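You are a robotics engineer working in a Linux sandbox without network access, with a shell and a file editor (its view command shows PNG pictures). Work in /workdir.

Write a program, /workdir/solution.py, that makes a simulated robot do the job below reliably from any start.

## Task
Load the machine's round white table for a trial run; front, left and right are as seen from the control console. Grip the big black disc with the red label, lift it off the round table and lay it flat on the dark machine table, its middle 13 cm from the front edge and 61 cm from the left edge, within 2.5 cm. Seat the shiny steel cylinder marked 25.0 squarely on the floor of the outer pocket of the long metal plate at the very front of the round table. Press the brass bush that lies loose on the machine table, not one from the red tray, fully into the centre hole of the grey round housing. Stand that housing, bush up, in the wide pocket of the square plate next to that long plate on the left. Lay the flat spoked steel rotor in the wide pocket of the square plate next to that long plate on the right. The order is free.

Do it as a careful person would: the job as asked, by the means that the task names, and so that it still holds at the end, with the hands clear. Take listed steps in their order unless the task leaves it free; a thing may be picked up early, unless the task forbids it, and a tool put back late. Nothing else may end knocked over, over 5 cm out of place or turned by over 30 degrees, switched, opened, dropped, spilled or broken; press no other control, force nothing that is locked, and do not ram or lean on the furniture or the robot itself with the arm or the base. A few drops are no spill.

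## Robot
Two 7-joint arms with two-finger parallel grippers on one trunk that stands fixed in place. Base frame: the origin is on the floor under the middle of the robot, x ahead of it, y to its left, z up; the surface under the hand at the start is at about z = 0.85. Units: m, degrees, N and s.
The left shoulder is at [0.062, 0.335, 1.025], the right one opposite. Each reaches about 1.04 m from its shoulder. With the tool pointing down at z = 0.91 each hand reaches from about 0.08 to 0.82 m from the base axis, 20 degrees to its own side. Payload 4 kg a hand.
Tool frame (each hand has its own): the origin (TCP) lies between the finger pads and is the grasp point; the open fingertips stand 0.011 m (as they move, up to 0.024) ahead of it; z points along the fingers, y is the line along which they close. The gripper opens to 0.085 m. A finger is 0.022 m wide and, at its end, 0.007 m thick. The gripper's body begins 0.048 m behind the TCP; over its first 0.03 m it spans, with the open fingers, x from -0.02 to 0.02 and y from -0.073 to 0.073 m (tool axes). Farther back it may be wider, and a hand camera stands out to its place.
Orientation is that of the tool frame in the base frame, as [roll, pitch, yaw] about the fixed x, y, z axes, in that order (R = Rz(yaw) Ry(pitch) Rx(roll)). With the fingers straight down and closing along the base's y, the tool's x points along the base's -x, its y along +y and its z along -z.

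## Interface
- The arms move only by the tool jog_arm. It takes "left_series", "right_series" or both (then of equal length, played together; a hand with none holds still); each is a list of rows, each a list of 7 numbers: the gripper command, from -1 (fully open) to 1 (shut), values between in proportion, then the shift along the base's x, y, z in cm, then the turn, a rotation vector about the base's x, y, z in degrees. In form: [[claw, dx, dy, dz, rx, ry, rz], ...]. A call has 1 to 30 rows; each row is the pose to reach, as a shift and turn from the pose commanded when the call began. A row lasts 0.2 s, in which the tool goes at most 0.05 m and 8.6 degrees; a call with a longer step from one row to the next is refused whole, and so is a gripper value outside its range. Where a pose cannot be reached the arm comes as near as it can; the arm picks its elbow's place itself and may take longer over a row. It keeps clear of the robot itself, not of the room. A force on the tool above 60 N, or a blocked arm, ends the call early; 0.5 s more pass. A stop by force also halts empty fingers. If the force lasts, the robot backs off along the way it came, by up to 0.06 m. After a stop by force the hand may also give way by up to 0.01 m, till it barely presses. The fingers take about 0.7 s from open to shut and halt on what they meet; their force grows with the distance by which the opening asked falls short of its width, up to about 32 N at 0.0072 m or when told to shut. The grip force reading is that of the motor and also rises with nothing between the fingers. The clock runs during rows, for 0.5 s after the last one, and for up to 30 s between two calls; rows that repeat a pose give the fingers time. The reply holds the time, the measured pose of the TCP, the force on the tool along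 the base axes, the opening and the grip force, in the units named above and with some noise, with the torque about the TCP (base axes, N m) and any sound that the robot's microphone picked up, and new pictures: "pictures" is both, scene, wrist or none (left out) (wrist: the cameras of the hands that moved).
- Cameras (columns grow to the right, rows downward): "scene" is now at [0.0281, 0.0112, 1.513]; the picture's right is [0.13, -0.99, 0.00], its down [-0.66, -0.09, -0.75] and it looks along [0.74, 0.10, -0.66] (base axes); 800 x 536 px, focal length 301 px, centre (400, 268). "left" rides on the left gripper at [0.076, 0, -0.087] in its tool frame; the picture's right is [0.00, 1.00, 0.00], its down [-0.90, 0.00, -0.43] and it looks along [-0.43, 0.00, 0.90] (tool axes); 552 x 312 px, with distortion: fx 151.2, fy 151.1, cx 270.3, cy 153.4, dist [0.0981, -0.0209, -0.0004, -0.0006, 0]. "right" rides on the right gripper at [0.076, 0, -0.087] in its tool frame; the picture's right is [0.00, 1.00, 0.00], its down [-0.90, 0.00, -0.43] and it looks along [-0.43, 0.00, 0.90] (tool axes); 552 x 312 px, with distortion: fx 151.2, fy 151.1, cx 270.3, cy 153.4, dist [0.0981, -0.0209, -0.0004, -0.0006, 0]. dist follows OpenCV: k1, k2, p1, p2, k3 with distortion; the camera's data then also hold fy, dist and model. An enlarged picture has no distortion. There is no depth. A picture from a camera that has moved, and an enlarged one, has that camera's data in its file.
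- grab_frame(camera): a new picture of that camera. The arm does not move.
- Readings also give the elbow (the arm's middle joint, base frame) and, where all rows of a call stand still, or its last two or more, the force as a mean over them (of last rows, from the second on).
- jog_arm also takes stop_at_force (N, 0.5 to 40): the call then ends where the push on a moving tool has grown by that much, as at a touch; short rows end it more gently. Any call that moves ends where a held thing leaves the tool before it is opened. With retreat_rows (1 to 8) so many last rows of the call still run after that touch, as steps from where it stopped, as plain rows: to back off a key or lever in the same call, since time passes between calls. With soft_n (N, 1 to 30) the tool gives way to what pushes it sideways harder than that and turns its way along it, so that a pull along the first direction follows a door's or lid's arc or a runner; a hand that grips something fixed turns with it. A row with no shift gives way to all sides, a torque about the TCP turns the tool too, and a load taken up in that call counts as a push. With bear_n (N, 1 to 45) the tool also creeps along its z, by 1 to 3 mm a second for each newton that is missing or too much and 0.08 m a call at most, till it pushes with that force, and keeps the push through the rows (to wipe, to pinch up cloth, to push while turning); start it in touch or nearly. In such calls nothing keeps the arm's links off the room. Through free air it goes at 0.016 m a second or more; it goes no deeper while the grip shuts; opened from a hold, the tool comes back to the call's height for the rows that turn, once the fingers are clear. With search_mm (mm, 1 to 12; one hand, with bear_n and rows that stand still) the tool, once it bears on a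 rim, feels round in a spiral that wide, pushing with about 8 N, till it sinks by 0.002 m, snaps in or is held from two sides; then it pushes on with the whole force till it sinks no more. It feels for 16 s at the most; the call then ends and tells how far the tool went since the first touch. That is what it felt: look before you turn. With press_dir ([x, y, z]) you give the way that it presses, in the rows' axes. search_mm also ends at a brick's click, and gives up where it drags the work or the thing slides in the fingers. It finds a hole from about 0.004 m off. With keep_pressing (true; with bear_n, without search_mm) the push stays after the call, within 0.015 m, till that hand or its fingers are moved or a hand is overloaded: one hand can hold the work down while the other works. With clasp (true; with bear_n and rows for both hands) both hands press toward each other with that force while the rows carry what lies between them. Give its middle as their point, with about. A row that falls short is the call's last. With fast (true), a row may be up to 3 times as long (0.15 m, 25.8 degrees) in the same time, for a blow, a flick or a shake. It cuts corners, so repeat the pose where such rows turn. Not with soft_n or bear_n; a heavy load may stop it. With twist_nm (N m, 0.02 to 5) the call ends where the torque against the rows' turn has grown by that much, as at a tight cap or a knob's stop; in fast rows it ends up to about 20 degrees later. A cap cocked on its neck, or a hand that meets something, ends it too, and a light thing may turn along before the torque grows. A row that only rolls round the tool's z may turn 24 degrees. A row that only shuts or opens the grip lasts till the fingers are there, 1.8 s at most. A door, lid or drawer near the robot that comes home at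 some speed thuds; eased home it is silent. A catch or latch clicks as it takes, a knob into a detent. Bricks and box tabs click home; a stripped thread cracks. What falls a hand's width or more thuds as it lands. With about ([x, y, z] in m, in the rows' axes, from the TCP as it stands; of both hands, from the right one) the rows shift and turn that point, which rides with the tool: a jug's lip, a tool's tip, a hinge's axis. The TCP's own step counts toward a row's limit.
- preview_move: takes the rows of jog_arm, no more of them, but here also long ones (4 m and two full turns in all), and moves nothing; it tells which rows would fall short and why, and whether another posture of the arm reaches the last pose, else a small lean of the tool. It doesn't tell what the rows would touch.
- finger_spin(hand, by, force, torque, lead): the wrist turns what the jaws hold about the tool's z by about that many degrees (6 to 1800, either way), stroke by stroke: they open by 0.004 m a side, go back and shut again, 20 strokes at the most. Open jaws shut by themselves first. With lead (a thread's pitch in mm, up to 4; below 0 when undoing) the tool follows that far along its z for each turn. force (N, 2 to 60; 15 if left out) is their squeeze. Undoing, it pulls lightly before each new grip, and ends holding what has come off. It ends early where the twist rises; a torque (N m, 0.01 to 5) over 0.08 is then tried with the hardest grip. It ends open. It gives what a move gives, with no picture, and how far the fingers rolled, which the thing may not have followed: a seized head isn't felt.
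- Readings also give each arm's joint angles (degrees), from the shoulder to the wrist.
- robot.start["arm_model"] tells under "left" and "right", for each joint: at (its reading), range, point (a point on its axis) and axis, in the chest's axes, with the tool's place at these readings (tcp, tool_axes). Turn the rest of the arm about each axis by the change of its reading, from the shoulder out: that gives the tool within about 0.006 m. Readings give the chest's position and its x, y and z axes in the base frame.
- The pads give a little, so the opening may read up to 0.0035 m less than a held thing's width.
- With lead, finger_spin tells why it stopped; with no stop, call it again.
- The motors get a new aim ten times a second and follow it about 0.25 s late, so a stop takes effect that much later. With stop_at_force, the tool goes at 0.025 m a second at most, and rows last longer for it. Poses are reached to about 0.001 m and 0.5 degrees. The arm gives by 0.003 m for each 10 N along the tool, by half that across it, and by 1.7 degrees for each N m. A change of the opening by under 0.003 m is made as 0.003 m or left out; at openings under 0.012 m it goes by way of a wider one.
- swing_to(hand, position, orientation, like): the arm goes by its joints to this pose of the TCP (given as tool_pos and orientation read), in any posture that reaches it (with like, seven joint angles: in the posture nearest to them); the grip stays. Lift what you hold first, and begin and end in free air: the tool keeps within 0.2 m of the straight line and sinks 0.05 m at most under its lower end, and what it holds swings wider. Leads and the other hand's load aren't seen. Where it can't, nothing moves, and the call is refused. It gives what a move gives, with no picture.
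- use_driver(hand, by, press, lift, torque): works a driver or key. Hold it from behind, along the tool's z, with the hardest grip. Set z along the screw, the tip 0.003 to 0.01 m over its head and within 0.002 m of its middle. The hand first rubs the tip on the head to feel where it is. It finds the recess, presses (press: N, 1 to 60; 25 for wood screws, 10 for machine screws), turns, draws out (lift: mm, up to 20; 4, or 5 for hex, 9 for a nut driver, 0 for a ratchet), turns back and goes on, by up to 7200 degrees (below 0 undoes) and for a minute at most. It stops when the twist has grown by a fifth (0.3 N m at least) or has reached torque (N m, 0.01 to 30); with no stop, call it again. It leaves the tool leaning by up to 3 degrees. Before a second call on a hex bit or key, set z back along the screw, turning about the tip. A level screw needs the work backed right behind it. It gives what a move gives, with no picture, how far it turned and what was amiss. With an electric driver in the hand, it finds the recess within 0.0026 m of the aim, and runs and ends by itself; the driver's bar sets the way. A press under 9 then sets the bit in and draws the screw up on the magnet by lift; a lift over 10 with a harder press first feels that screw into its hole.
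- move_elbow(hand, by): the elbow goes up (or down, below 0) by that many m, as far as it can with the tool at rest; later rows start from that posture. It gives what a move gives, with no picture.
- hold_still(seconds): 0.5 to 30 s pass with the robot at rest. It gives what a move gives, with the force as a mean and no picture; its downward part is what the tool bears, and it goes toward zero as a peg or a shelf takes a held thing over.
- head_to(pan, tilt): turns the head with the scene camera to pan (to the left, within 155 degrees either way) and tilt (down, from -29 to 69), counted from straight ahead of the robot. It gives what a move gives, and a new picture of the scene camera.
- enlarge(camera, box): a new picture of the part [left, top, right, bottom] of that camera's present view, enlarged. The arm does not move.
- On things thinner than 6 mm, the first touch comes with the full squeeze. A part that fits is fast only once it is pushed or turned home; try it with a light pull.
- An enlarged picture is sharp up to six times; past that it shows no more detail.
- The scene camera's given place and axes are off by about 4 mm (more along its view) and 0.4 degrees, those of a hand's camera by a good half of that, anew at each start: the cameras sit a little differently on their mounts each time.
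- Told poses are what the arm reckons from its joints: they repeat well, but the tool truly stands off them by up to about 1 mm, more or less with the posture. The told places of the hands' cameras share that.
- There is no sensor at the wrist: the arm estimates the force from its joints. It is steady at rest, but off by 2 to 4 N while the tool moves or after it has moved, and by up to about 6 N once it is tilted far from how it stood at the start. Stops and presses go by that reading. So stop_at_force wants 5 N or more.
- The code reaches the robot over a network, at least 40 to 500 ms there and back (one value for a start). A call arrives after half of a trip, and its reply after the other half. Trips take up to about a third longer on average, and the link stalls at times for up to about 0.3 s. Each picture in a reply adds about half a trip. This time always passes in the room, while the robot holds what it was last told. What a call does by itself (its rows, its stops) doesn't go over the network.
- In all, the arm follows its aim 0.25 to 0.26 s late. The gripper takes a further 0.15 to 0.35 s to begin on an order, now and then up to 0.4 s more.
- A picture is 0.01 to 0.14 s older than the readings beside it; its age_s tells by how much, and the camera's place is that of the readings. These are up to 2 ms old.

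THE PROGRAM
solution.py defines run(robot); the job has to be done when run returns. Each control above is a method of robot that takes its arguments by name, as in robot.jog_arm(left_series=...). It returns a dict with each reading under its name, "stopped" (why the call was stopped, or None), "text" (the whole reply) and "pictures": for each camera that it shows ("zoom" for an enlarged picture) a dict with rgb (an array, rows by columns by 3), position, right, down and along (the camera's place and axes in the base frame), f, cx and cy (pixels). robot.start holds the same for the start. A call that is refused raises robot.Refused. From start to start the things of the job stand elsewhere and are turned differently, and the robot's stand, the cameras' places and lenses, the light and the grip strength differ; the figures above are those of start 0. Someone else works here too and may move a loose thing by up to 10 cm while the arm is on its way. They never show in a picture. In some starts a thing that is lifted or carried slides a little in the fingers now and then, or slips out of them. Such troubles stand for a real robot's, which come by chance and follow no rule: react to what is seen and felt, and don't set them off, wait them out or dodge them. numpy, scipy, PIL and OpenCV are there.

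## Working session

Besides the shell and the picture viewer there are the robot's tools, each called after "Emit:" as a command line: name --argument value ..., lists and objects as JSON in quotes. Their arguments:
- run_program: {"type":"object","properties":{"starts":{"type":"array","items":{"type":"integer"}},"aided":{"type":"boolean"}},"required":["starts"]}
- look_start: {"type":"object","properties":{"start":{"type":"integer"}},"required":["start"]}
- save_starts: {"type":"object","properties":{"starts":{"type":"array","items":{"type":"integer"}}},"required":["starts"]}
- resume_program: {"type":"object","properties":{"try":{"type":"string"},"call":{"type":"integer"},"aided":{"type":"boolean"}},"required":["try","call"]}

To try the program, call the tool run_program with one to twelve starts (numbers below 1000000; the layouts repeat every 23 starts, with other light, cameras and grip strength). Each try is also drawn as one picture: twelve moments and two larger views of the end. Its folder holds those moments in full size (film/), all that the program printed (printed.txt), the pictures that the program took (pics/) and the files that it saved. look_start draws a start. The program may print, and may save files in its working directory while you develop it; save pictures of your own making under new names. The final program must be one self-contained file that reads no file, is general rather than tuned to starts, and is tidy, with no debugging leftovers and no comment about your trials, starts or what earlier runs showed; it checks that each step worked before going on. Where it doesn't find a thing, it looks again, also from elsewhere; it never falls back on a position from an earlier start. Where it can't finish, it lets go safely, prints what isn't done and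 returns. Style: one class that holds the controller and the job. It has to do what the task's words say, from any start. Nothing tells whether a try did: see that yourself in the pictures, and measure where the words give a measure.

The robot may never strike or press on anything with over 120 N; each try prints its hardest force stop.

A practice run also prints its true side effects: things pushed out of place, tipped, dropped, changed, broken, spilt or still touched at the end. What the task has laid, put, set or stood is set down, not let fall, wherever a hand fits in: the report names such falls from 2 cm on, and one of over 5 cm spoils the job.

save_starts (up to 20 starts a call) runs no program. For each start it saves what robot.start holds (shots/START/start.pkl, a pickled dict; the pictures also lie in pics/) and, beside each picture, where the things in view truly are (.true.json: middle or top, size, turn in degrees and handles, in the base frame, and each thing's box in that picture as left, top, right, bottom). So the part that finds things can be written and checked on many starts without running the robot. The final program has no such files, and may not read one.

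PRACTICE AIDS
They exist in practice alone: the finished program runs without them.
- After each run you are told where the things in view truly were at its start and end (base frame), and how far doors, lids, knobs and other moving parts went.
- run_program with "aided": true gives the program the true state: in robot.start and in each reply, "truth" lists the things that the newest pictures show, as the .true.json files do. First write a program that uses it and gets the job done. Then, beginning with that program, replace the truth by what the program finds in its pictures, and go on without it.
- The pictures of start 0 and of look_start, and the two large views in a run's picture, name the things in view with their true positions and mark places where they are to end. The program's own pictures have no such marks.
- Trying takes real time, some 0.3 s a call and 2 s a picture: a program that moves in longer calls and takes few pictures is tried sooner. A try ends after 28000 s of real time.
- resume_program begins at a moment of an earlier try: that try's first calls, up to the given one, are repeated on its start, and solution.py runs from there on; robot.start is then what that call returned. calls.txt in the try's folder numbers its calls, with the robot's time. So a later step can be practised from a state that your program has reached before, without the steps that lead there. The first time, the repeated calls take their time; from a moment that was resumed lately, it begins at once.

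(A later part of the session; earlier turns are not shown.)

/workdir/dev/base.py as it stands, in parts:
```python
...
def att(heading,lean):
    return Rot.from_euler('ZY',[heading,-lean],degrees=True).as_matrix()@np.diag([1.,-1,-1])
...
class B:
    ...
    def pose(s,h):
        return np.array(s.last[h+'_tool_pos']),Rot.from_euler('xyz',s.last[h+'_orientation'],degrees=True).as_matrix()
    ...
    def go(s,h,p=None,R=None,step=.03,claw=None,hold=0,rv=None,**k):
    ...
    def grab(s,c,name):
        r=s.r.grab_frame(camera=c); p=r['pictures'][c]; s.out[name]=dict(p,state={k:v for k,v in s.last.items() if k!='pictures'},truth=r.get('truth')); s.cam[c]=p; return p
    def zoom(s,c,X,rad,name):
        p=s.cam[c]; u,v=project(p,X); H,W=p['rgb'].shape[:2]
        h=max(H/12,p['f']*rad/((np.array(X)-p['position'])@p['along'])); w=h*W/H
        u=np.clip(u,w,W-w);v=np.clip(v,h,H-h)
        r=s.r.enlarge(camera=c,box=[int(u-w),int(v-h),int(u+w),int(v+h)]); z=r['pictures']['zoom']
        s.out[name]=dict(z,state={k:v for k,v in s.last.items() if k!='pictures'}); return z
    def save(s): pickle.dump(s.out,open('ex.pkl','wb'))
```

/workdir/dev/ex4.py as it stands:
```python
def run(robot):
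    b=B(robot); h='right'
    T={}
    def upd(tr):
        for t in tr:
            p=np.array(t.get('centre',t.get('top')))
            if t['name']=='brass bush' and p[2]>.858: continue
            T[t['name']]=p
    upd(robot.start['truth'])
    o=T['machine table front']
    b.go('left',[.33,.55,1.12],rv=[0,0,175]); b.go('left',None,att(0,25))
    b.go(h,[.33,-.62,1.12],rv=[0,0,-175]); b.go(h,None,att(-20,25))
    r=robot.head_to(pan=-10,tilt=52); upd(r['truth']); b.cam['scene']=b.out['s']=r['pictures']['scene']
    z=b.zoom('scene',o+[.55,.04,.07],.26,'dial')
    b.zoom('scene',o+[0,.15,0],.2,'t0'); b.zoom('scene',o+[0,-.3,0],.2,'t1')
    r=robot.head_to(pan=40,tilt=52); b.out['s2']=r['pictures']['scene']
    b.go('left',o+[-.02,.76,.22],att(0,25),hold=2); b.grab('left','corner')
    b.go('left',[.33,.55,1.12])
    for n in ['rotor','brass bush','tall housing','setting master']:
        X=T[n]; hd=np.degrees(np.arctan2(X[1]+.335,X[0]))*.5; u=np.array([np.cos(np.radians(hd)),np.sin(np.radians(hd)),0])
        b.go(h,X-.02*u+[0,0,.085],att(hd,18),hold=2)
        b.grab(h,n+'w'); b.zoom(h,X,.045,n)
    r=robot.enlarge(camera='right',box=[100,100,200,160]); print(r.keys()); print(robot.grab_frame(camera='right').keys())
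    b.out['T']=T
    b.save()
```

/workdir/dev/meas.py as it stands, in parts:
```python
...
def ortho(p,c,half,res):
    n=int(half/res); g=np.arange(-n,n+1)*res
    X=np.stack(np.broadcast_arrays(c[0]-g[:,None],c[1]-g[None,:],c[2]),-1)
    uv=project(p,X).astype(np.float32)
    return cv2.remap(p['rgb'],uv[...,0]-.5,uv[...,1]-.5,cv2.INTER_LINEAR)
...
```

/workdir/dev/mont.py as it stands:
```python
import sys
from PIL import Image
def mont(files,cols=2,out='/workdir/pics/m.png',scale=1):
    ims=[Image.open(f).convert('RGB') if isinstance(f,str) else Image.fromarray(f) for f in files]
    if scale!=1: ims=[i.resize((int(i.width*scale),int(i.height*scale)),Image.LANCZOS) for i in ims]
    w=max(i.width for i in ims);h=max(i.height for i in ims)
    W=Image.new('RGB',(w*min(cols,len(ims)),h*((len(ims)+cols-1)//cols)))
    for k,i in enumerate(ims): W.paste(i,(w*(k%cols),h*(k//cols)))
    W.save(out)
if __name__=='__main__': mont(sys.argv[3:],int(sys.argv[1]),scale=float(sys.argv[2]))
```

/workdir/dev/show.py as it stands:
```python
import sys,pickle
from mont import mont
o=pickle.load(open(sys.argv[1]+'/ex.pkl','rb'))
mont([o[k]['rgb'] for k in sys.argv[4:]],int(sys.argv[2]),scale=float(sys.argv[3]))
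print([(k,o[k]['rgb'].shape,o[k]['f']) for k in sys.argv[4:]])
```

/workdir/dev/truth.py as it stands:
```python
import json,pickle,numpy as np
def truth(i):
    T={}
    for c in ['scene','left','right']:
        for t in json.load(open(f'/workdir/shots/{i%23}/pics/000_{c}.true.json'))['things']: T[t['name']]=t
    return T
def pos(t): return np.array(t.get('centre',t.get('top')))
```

View /workdir/pics/m.png

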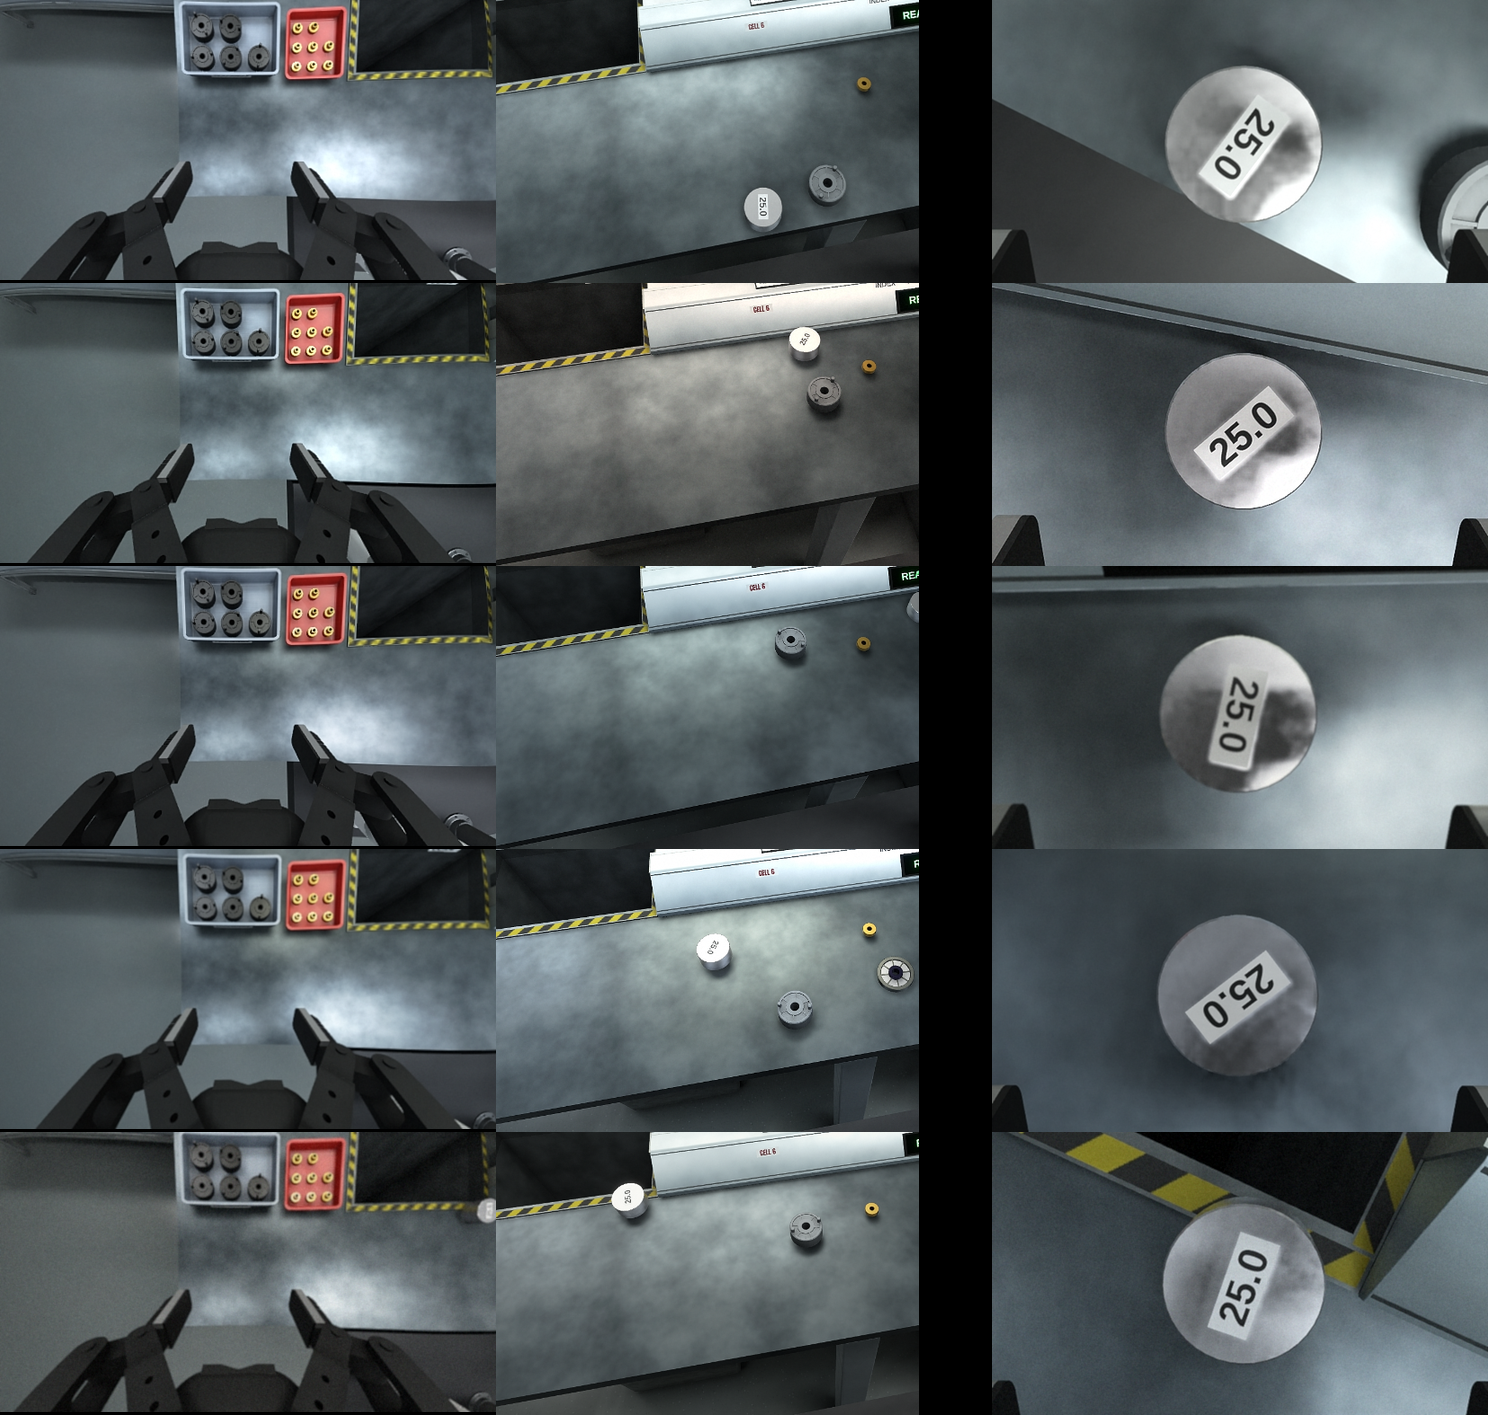

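```bash
cd /workdir/dev; cat > m2.py <<'E'
from meas import *
from truth import *
print(truth(19)['setting master'],[ (n,t) for i in range(23) for n,t in truth(i).items() if n in('reject pot',)][:1])
e=pickle.load(open('../runs/003_start0/ex1.pkl','rb'))
def grid(im,c,half,res,step=.1):
    im=im.copy();n=int(half/res)
    for v in np.arange(-2,2,step):
        i=int(round(n-(v-c[0])/res)); j=int(round(n-(v-c[1])/res))
        cv2.line(im,(0,i),(2*n,i),(255,0,255),1) ; cv2.line(im,(j,0),(j,2*n),(255,0,255),1)
        cv2.putText(im,f'{v:.1f}',(2,i-2),0,.4,(255,255,0)); cv2.putText(im,f'{v:.1f}',(j+2,n+200),0,.4,(255,255,0))
    return im
a=grid(ortho(e['b']['pictures']['scene'],[.6,-.15,.85],1.1,.0015),[.6,-.15],1.1,.0015)[480:1020]
b=grid(ortho(e['b']['pictures']['scene'],[.85,-.15,.92],.73,.001),[.85,-.15],.73,.001)[200:1080]
W=np.zeros((a.shape[0]+b.shape[0],a.shape[1],3),np.uint8);W[:a.shape[0]]=a;W[a.shape[0]:,:b.shape[1]]=b
mont([W],1)
E
python3 m2.py
```

```text
{'name': 'setting master', 'centre': [0.477, 0.22, 0.865], 'size': [0.048, 0.048, 0.025], 'yaw': 6.0, 'tilt': 5, 'foot_top_z': [0.85, 0.88], 'box': [389, 149, 412, 166]} [('reject pot', {'name': 'reject pot', 'centre': [0.712, -0.369, 0.885], 'size': [0.108, 0.105, 0.07], 'yaw': -90.0, 'tilt': 0, 'foot_top_z': [0.85, 0.92], 'box': [199, 192, 229, 236]})]
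```

View /workdir/pics/m.png

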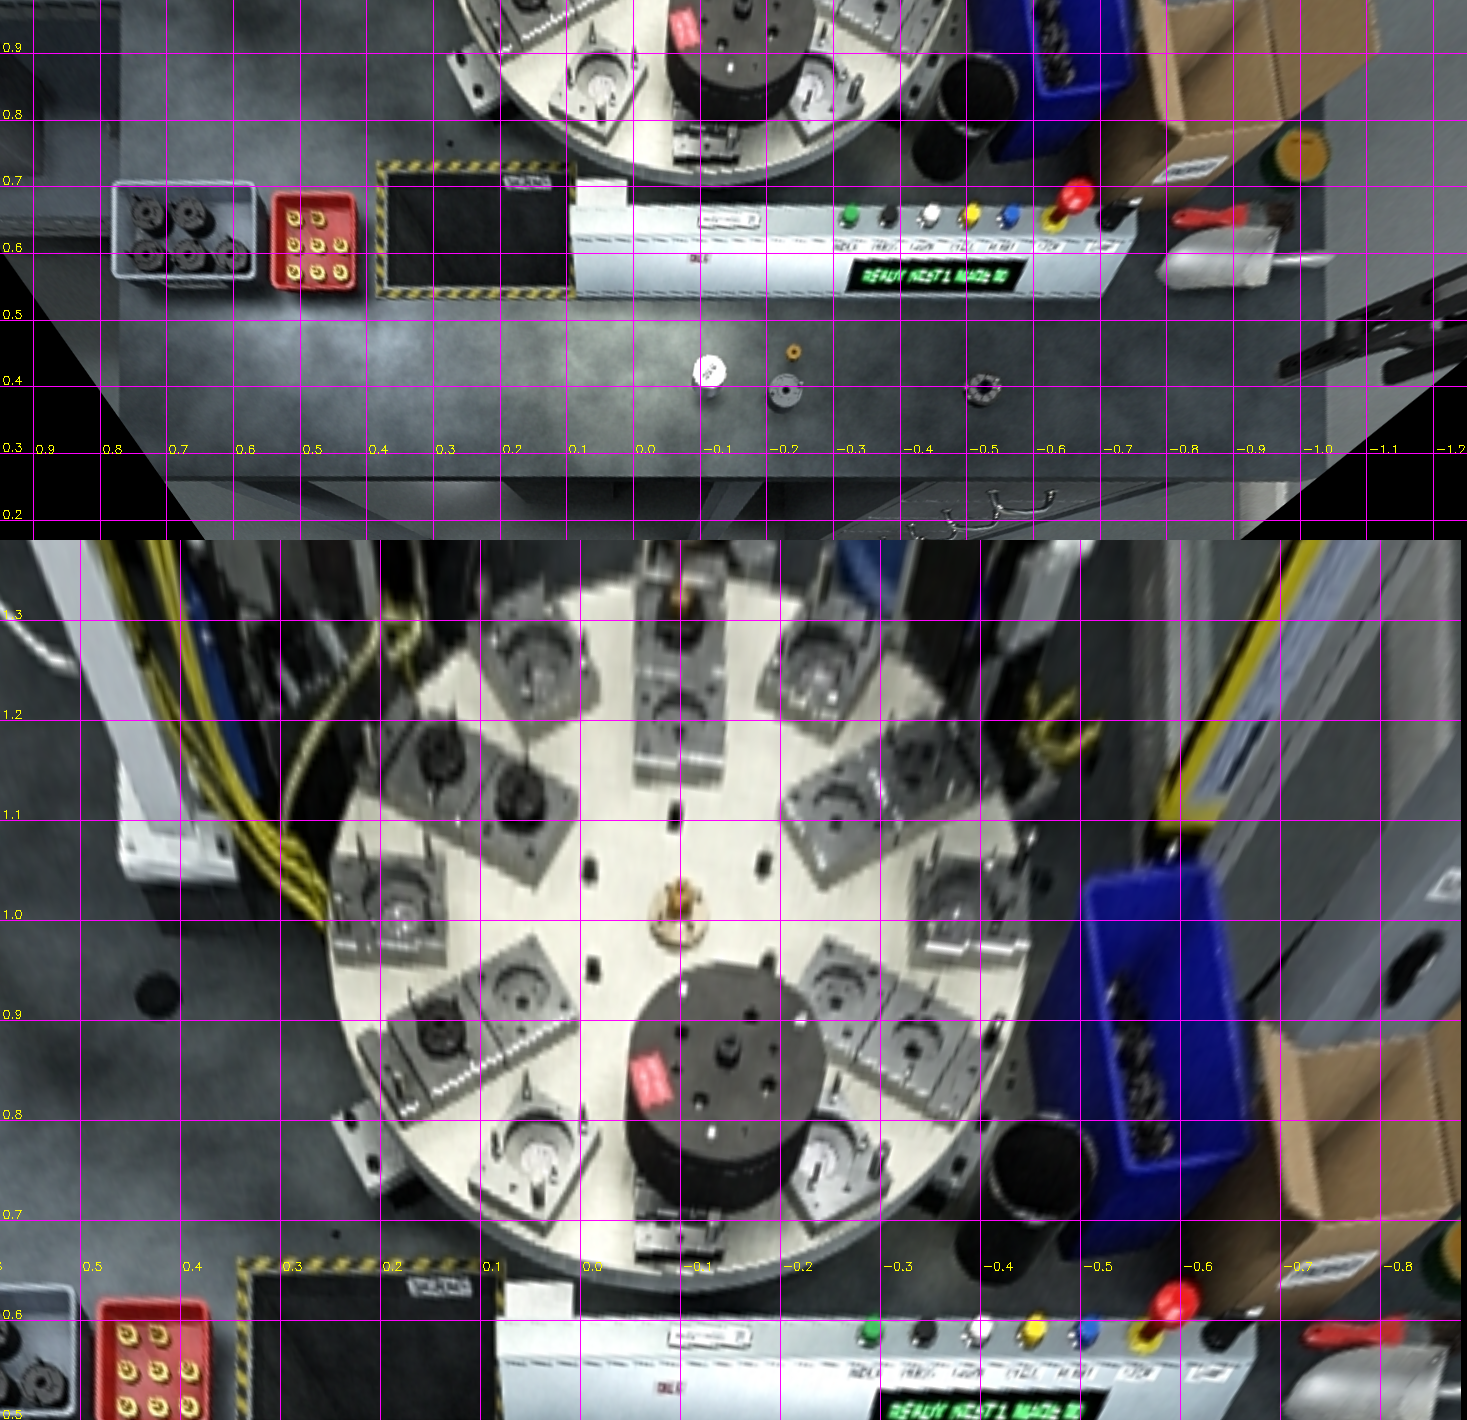

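```bash
cd /workdir; cat > dev/ex5.py <<'E'
def claw(w): return 1-2*w/.085
LOG=open('log.txt','w')
import builtins
def print(*a): builtins.print(*a,file=LOG,flush=True)
def run(robot):
    b=B(robot); h='right'
    def tr(n):
        r=robot.grab_frame(camera=h); print([(t['name'],t['centre'],t['tilt'],t['foot_top_z']) for t in r['truth'] if t['name'] in n and t['centre'][1]<.3])
    def tail(): print('   >',b.last['text'].split('head pan')[-1].split('\n')[1:])
    R=att(20,0); X=np.array([.45,-.24,.85]); H=np.array([.388,-.225,.85])
    b.go(h,X+[0,0,.06],R,claw=claw(.034))
    for i in range(5): b.go(h,X+[0,0,.035],R,hold=1)
    b.go(h,X+[0,0,.018],R,step=.002,stop_at_force=6)
    b.go(h,X+[0,0,.031],R,hold=1);b.go(h,X+[0,0,.031],R,hold=1)
    b.go(h,claw=1,hold=1)
    b.grab(h,'b0w'); b.zoom(h,X+[0,0,.01],.02,'b0')
    b.go(h,X+[0,0,.2],R)
    b.go(h,[.3,-.03,1.25],att(90,90),hold=2); b.grab('scene','s'); b.zoom('scene',[.3,-.01,1.25],.02,'side')
    b.go(h,H+[0,0,.2],att(30,0))
    R=att(-74,0)
    b.go(h,H+[0,0,.075],R);b.go(h,H+[0,0,.075],R,hold=1)
    b.grab(h,'b1w'); b.zoom(h,H+[0,0,.035],.02,'b1')
    for i in range(3): b.go(h,H+[0,0,.056],R,hold=1)
    b.grab(h,'b2w'); b.zoom(h,H+[0,0,.03],.02,'b2')
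    b.go(h,H+[0,0,.04],R,step=.001,stop_at_force=6); tail(); tr(['brass bush','tall housing'])
    b.go(h,hold=4,bear_n=25,search_mm=3); tail(); tr(['brass bush','tall housing'])
    b.go(h,claw=claw(.03),hold=1)
    b.go(h,H+[0,0,.065],R); b.go(h,claw=1,hold=1)
    b.go(h,H+[0,0,.04],R,step=.001,stop_at_force=6); tail()
    b.go(h,hold=14,bear_n=35); tail(); tr(['brass bush','tall housing'])
    b.go(h,H+[0,0,.07],R);b.go(h,H+[0,0,.07],att(-74,-25),claw=-1,hold=3)
    b.grab(h,'b3w'); b.zoom(h,H+[0,0,.025],.02,'b3')
    X=np.array([.4,-.525,.85]); R=att(-20,12)
    b.go(h,X+[0,0,.08],R,claw=claw(.028))
    for i in range(2): b.go(h,X+[0,0,.042],R,hold=1)
    b.go(h,X+[0,0,.02],R,step=.001,stop_at_force=6)
    b.go(h,b.pose(h)[0]+[0,0,.001],R,hold=1)
    b.go(h,claw=1,hold=1); z=b.pose(h)[0][2]-.85
    b.grab(h,'r0w'); b.zoom(h,X+[0,0,.01],.035,'r0')
    b.go(h,X+[0,0,.16],R,step=.01); tr(['rotor'])
    X=np.array([.76,-.239,.929]); R=att(30,12)
    b.go(h,X+[0,0,z+.045],R,step=.02); b.go(h,X+[0,0,z+.015],R,hold=1); tr(['rotor'])
    b.grab(h,'r1w'); b.zoom(h,X+[0,0,.01],.05,'r1')
    b.go(h,X+[0,0,z-.01],R,step=.001,stop_at_force=6); tr(['rotor'])
    b.go(h,claw=claw(.028),hold=1); b.go(h,X+[0,0,.1],att(30,20)); tr(['rotor'])
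    b.save()
E
cat dev/base.py dev/ex5.py > solution.py; tail -1 runs/005_start0/calls.txt
```

```text
92 128.5 s enlarge
```

Emit:
resume_program --try "005_start0" --call 90 --aided true

```text
start 0: the program ran to its end; ended at 227 s after 60 calls; force stops 0; side effects: none; picture: runs/007_start0/film.png
truly, at the start (base frame, m): disc middle [0.78, -0.135, 0.967], turned -90.0 degrees; machine table front top [0.398, -0.14, 0.85], turned -90.0 degrees; setting master middle [0.413, -0.113, 0.862], turned -38.0 degrees; first housing nest top [0.732, -0.1, 0.93], turned 180.0 degrees; tall housing middle [0.388, -0.225, 0.865], turned -74.0 degrees; sixth wide nest top [0.76, 0.038, 0.929], turned 150.0 degrees; rotor middle [0.4, -0.525, 0.856], turned -21.0 degrees; first wide nest top [0.76, -0.239, 0.929], turned -150.0 degrees; brass bush middle [0.45, -0.24, 0.856], turned -90.0 degrees; index button middle [0.606, -0.3, 0.911], slid to -0.0 (shut 0.0, open 0.005); ram button middle [0.606, -0.355, 0.911], slid to -0.0 (shut 0.0, open 0.005); gauge button middle [0.606, -0.41, 0.911], slid to -0.0 (shut 0.0, open 0.005); cycle button middle [0.606, -0.465, 0.911], slid to -0.0 (shut 0.0, open 0.005); reset button middle [0.606, -0.52, 0.911], slid to -0.0 (shut 0.0, open 0.005)
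truly, at the end (base frame, m): disc middle [0.398, 0.161, 0.878], turned -65.0 degrees; machine table front top [0.398, -0.14, 0.85], turned -90.0 degrees; setting master middle [0.413, -0.113, 0.862], turned -38.0 degrees; first housing nest top [0.732, -0.1, 0.93], turned 180.0 degrees; tall housing middle [0.39, -0.223, 0.865], turned -75.0 degrees; sixth wide nest top [0.76, 0.038, 0.929], turned 150.0 degrees; first wide nest top [0.76, -0.239, 0.929], turned -150.0 degrees; index button middle [0.606, -0.3, 0.911], slid to -0.0 (shut 0.0, open 0.005); ram button middle [0.606, -0.355, 0.911], slid to -0.0 (shut 0.0, open 0.005); gauge button middle [0.606, -0.41, 0.911], slid to -0.0 (shut 0.0, open 0.005); reject pot middle [0.762, -0.469, 0.885], turned -90.0 degrees; cycle button middle [0.606, -0.465, 0.911], slid to -0.0 (shut 0.0, open 0.005); round table middle [1.0, -0.1, 0.919], turned to 0.0 degrees (shut 0.0, open 360.0); brass bush middle [0.568, 0.431, 0.86], turned -90.0 degrees; brass bush middle [0.568, 0.465, 0.86], turned -90.0 degrees; brass bush middle [0.568, 0.499, 0.86], turned -90.0 degrees
truly, parts that move: index button slides from 0 (shut) to 5 (open) mm: -0 at the start, -0 to -0 on the way, -0 at the end; ram button slides from 0 (shut) to 5 (open) mm: -0 at the start, -0 to -0 on the way, -0 at the end; gauge button slides from 0 (shut) to 5 (open) mm: -0 at the start, -0 to -0 on the way, -0 at the end; cycle button slides from 0 (shut) to 5 (open) mm: -0 at the start, -0 to -0 on the way, -0 at the end; reset button slides from 0 (shut) to 5 (open) mm: -0 at the start, -0 to -0 on the way, -0 at the end; round table turns from 0 (shut) to 360 (open) degrees: -0 at the start, -0 to -0 on the way, 0 at the end; emergency stop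 slides from 0 (shut) to 8 (open) mm: 0 at the start, 0 to 0 on the way, 0 at the end; lamp switch turns from 0 (shut) to 90 (open) degrees: 90 at the start, 90 to 90 on the way, 90 at the end
```

```bash
cd /workdir; D=$(ls -d runs/*|tail -1); sed 's/J \[[^]]*\]//; s/(right hand): the force on.*//; s/ None//' $D/log.txt | cut -c1-330; python3 dev/show.py $D 3 1 b0 b1 b2 b3 r0 r1 side
```

```text
go 131.9 [0.4496, -0.2394, 0.9098] [179.9, 0.0, 20.2] F [0.9, 0.6, -0.4] w 0.0341 0.1 
go 133.1 [0.4497, -0.2402, 0.885] [179.9, 0.0, 20.2] F [-0.2, 0.3, 0.6] w 0.0341 0.1 
go 134.3 [0.4507, -0.2402, 0.8853] [179.9, 0.0, 19.7] F [-0.4, 0.7, 0.3] w 0.0341 0.0 
go 135.5 [0.4496, -0.2399, 0.8853] [-179.8, -0.1, 20.0] F [1.2, 0.4, -0.3] w 0.0341 0.0 
go 136.7 [0.4507, -0.2402, 0.8852] [-179.8, -0.1, 20.0] F [0.7, 0.9, -0.5] w 0.0341 0.1 
go 137.9 [0.4495, -0.24, 0.8849] [179.7, 0.0, 20.0] F [1.5, 0.6, -1.1] w 0.0341 0.1 
go 140.3 [0.4501, -0.2398, 0.8731] [179.7, 0.0, 20.0] F [1.6, 2.3, 0.5] w 0.0341 0.0  stopped in row 8 
go 141.5 [0.4496, -0.2403, 0.8807] [-179.8, -0.1, 20.0] F [2.1, 1.2, -1.4] w 0.0341 0.1 
go 142.7 [0.4503, -0.2401, 0.8808] [-179.7, 0.4, 20.0] F [1.9, 1.4, -0.2] w 0.0341 0.2 
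go 144.5 [0.4503, -0.2401, 0.8806] [-179.7, 0.4, 20.0] F [2.0, 1.5, -0.2] w 0.0209 31.2 
go 147.5 [0.4499, -0.2402, 1.0507] [179.8, 0.0, 20.0] F [0.5, 0.6, -1.0] w 0.0209 31.5 
go 151.7 [0.3, -0.0299, 1.2501] [-18.2, -89.8, -72.2] F [4.7, 0.9, -0.1] w 0.0205 31.9 
go 156.1 [0.3879, -0.2256, 1.0493] [-179.6, 0.2, 29.9] F [1.5, 1.0, -0.4] w 0.0205 31.6 
go 159.7 [0.3883, -0.2239, 0.9254] [179.9, -0.2, -73.9] F [0.2, 0.6, 0.5] w 0.0205 31.4 
go 160.9 [0.3883, -0.225, 0.9252] [179.9, -0.2, -73.7] F [0.3, 0.3, 0.5] w 0.0205 32.2 
go 163.2 [0.3873, -0.2252, 0.9055] [-179.7, 0.3, -74.3] F [0.2, 0.6, 0.0] w 0.0205 31.6 
go 164.4 [0.3885, -0.2251, 0.9066] [179.7, -0.2, -73.8] F [1.1, 2.0, -0.9] w 0.0205 31.6 
go 165.5 [0.3875, -0.2249, 0.9058] [-179.7, 0.3, -74.3] F [1.1, 0.6, -1.7] w 0.0205 31.9 
go 168.4 [0.3878, -0.2248, 0.9028] [-179.7, 0.3, -74.3] F [1.2, 0.8, -0.9] w 0.0205 31.8  stopped in row 6 
   > ["stopped in row 6 
[('tall housing', [0.388, -0.225, 0.865], 0, [0.85, 0.88]), ('brass bush', [0.388, -0.223, 0.878], 2, [0.872, 0.885])]
go 176.1 [0.3902, -0.2249, 0.8968] [-179.7, 0.5, -74.1] F [0.7, 2.5, 1.9] w 0.0205 31.8  stopped in row 5 (right hand): it sank and bears again, or is held from two sides; the commanded pose is now the measured one
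   > ['stopped in row 5 (right hand): it sank and bears again, or is held from two sides; the commanded pose is now the measured one']
[('tall housing', [0.39, -0.223, 0.865], 0, [0.85, 0.88]), ('brass bush', [0.39, -0.223, 0.874], 0, [0.867, 0.88])]
go 178.2 [0.3903, -0.2249, 0.8968] [-179.7, 0.5, -74.1] F [0.7, 2.3, 0.9] w 0.0299 0.0 
go 179.1 [0.3879, -0.2247, 0.9151] [-179.7, 0.0, -74.1] F [0.8, 1.6, -0.1] w 0.0299 0.1 
go 180.9 [0.388, -0.2249, 0.9149] [-179.7, 0.0, -74.1] F [0.7, 1.6, -0.1] w 0.0 23.8 
go 184.8 [0.3884, -0.2251, 0.9041] [179.7, 0.0, -74.1] F [1.1, 1.9, 0.8] w 0.0 24.1  stopped in row 15 
   > ["stopped in row 15 
go 188.6 [0.3885, -0.2249, 0.9029] [180.0, 0.2, -74.0] F [-5.8, 0.9, 33.7] w 0.0 22.1 
   > ['heard: snap']
[('tall housing', [0.39, -0.223, 0.865], 0, [0.85, 0.88]), ('brass bush', [0.39, -0.223, 0.873], 0, [0.866, 0.879])]
go 190.0 [0.3877, -0.225, 0.9049] [179.8, 0.1, -74.1] F [1.1, 0.4, -0.9] w 0.0 23.8 
go 192.2 [0.3878, -0.2252, 0.9207] [-179.9, 24.8, -73.9] F [2.8, 1.5, -0.7] w 0.0851 0.2 
go 196.0 [0.4, -0.5249, 0.9296] [180.0, -11.8, -19.8] F [1.0, 0.5, 0.3] w 0.0279 0.1 
go 197.4 [0.3999, -0.5249, 0.8923] [-179.9, -12.2, -19.8] F [0.2, 2.0, -0.2] w 0.0279 0.0 
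go 198.6 [0.3997, -0.525, 0.8921] [-179.9, -12.3, -20.3] F [0.4, 1.7, 0.2] w 0.0279 0.0 
go 201.9 [0.4004, -0.5249, 0.8839] [179.9, -11.8, -20.3] F [0.9, 0.5, 0.1] w 0.0279 0.0  stopped in row 13 
go 203.1 [0.4002, -0.5249, 0.8851] [-179.9, -12.2, -19.8] F [0.3, 0.1, -0.9] w 0.0279 0.0 
go 204.8 [0.4002, -0.5249, 0.8851] [-179.9, -12.2, -19.8] F [0.2, -0.1, -0.6] w 0.02 31.8 
go 207.2 [0.4001, -0.5245, 0.9217] [-179.9, -12.3, -19.8] F [0.5, 1.0, -0.8] w 0.0 24.6  stopped in row 4 (right hand): the held thing left the tool; the commanded pose is now the measured one
[('rotor', [0.4, -0.524, 0.856], 0, [0.85, 0.862])]
go 214.0 [0.759, -0.2379, 1.0102] [179.7, -12.0, 30.1] F [0.3, 0.7, -1.0] w 0.0 24.6 
go 216.1 [0.7606, -0.24, 0.9784] [-179.8, -12.2, 30.0] F [1.1, 1.3, -0.1] w 0.0 25.1 
[('rotor', [0.4, -0.524, 0.856], 0, [0.85, 0.862])]
go 223.2 [0.7601, -0.2396, 0.9544] [-179.8, -12.2, 30.0] F [-0.1, 0.2, 1.7] w 0.0 21.9 
[('rotor', [0.4, -0.524, 0.856], 0, [0.85, 0.862])]
go 225.2 [0.76, -0.2391, 0.9542] [-179.7, -11.7, 30.0] F [0.4, 1.2, 1.1] w 0.0279 0.0 
go 226.6 [0.7594, -0.2388, 1.0283] [179.7, -20.2, 30.1] F [1.1, -0.2, -1.7] w 0.0279 0.0 
[('rotor', [0.4, -0.524, 0.856], 0, [0.85, 0.862])]
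[('b0', (315, 552, 3), 916.0), ('b1', (315, 552, 3), 916.0), ('b2', (315, 552, 3), 915.1), ('b3', (315, 552, 3), 915.1), ('r0', (315, 552, 3), 620.9), ('r1', (315, 552, 3), 473.5), ('side', (536, 800, 3), 1798.4)]
```

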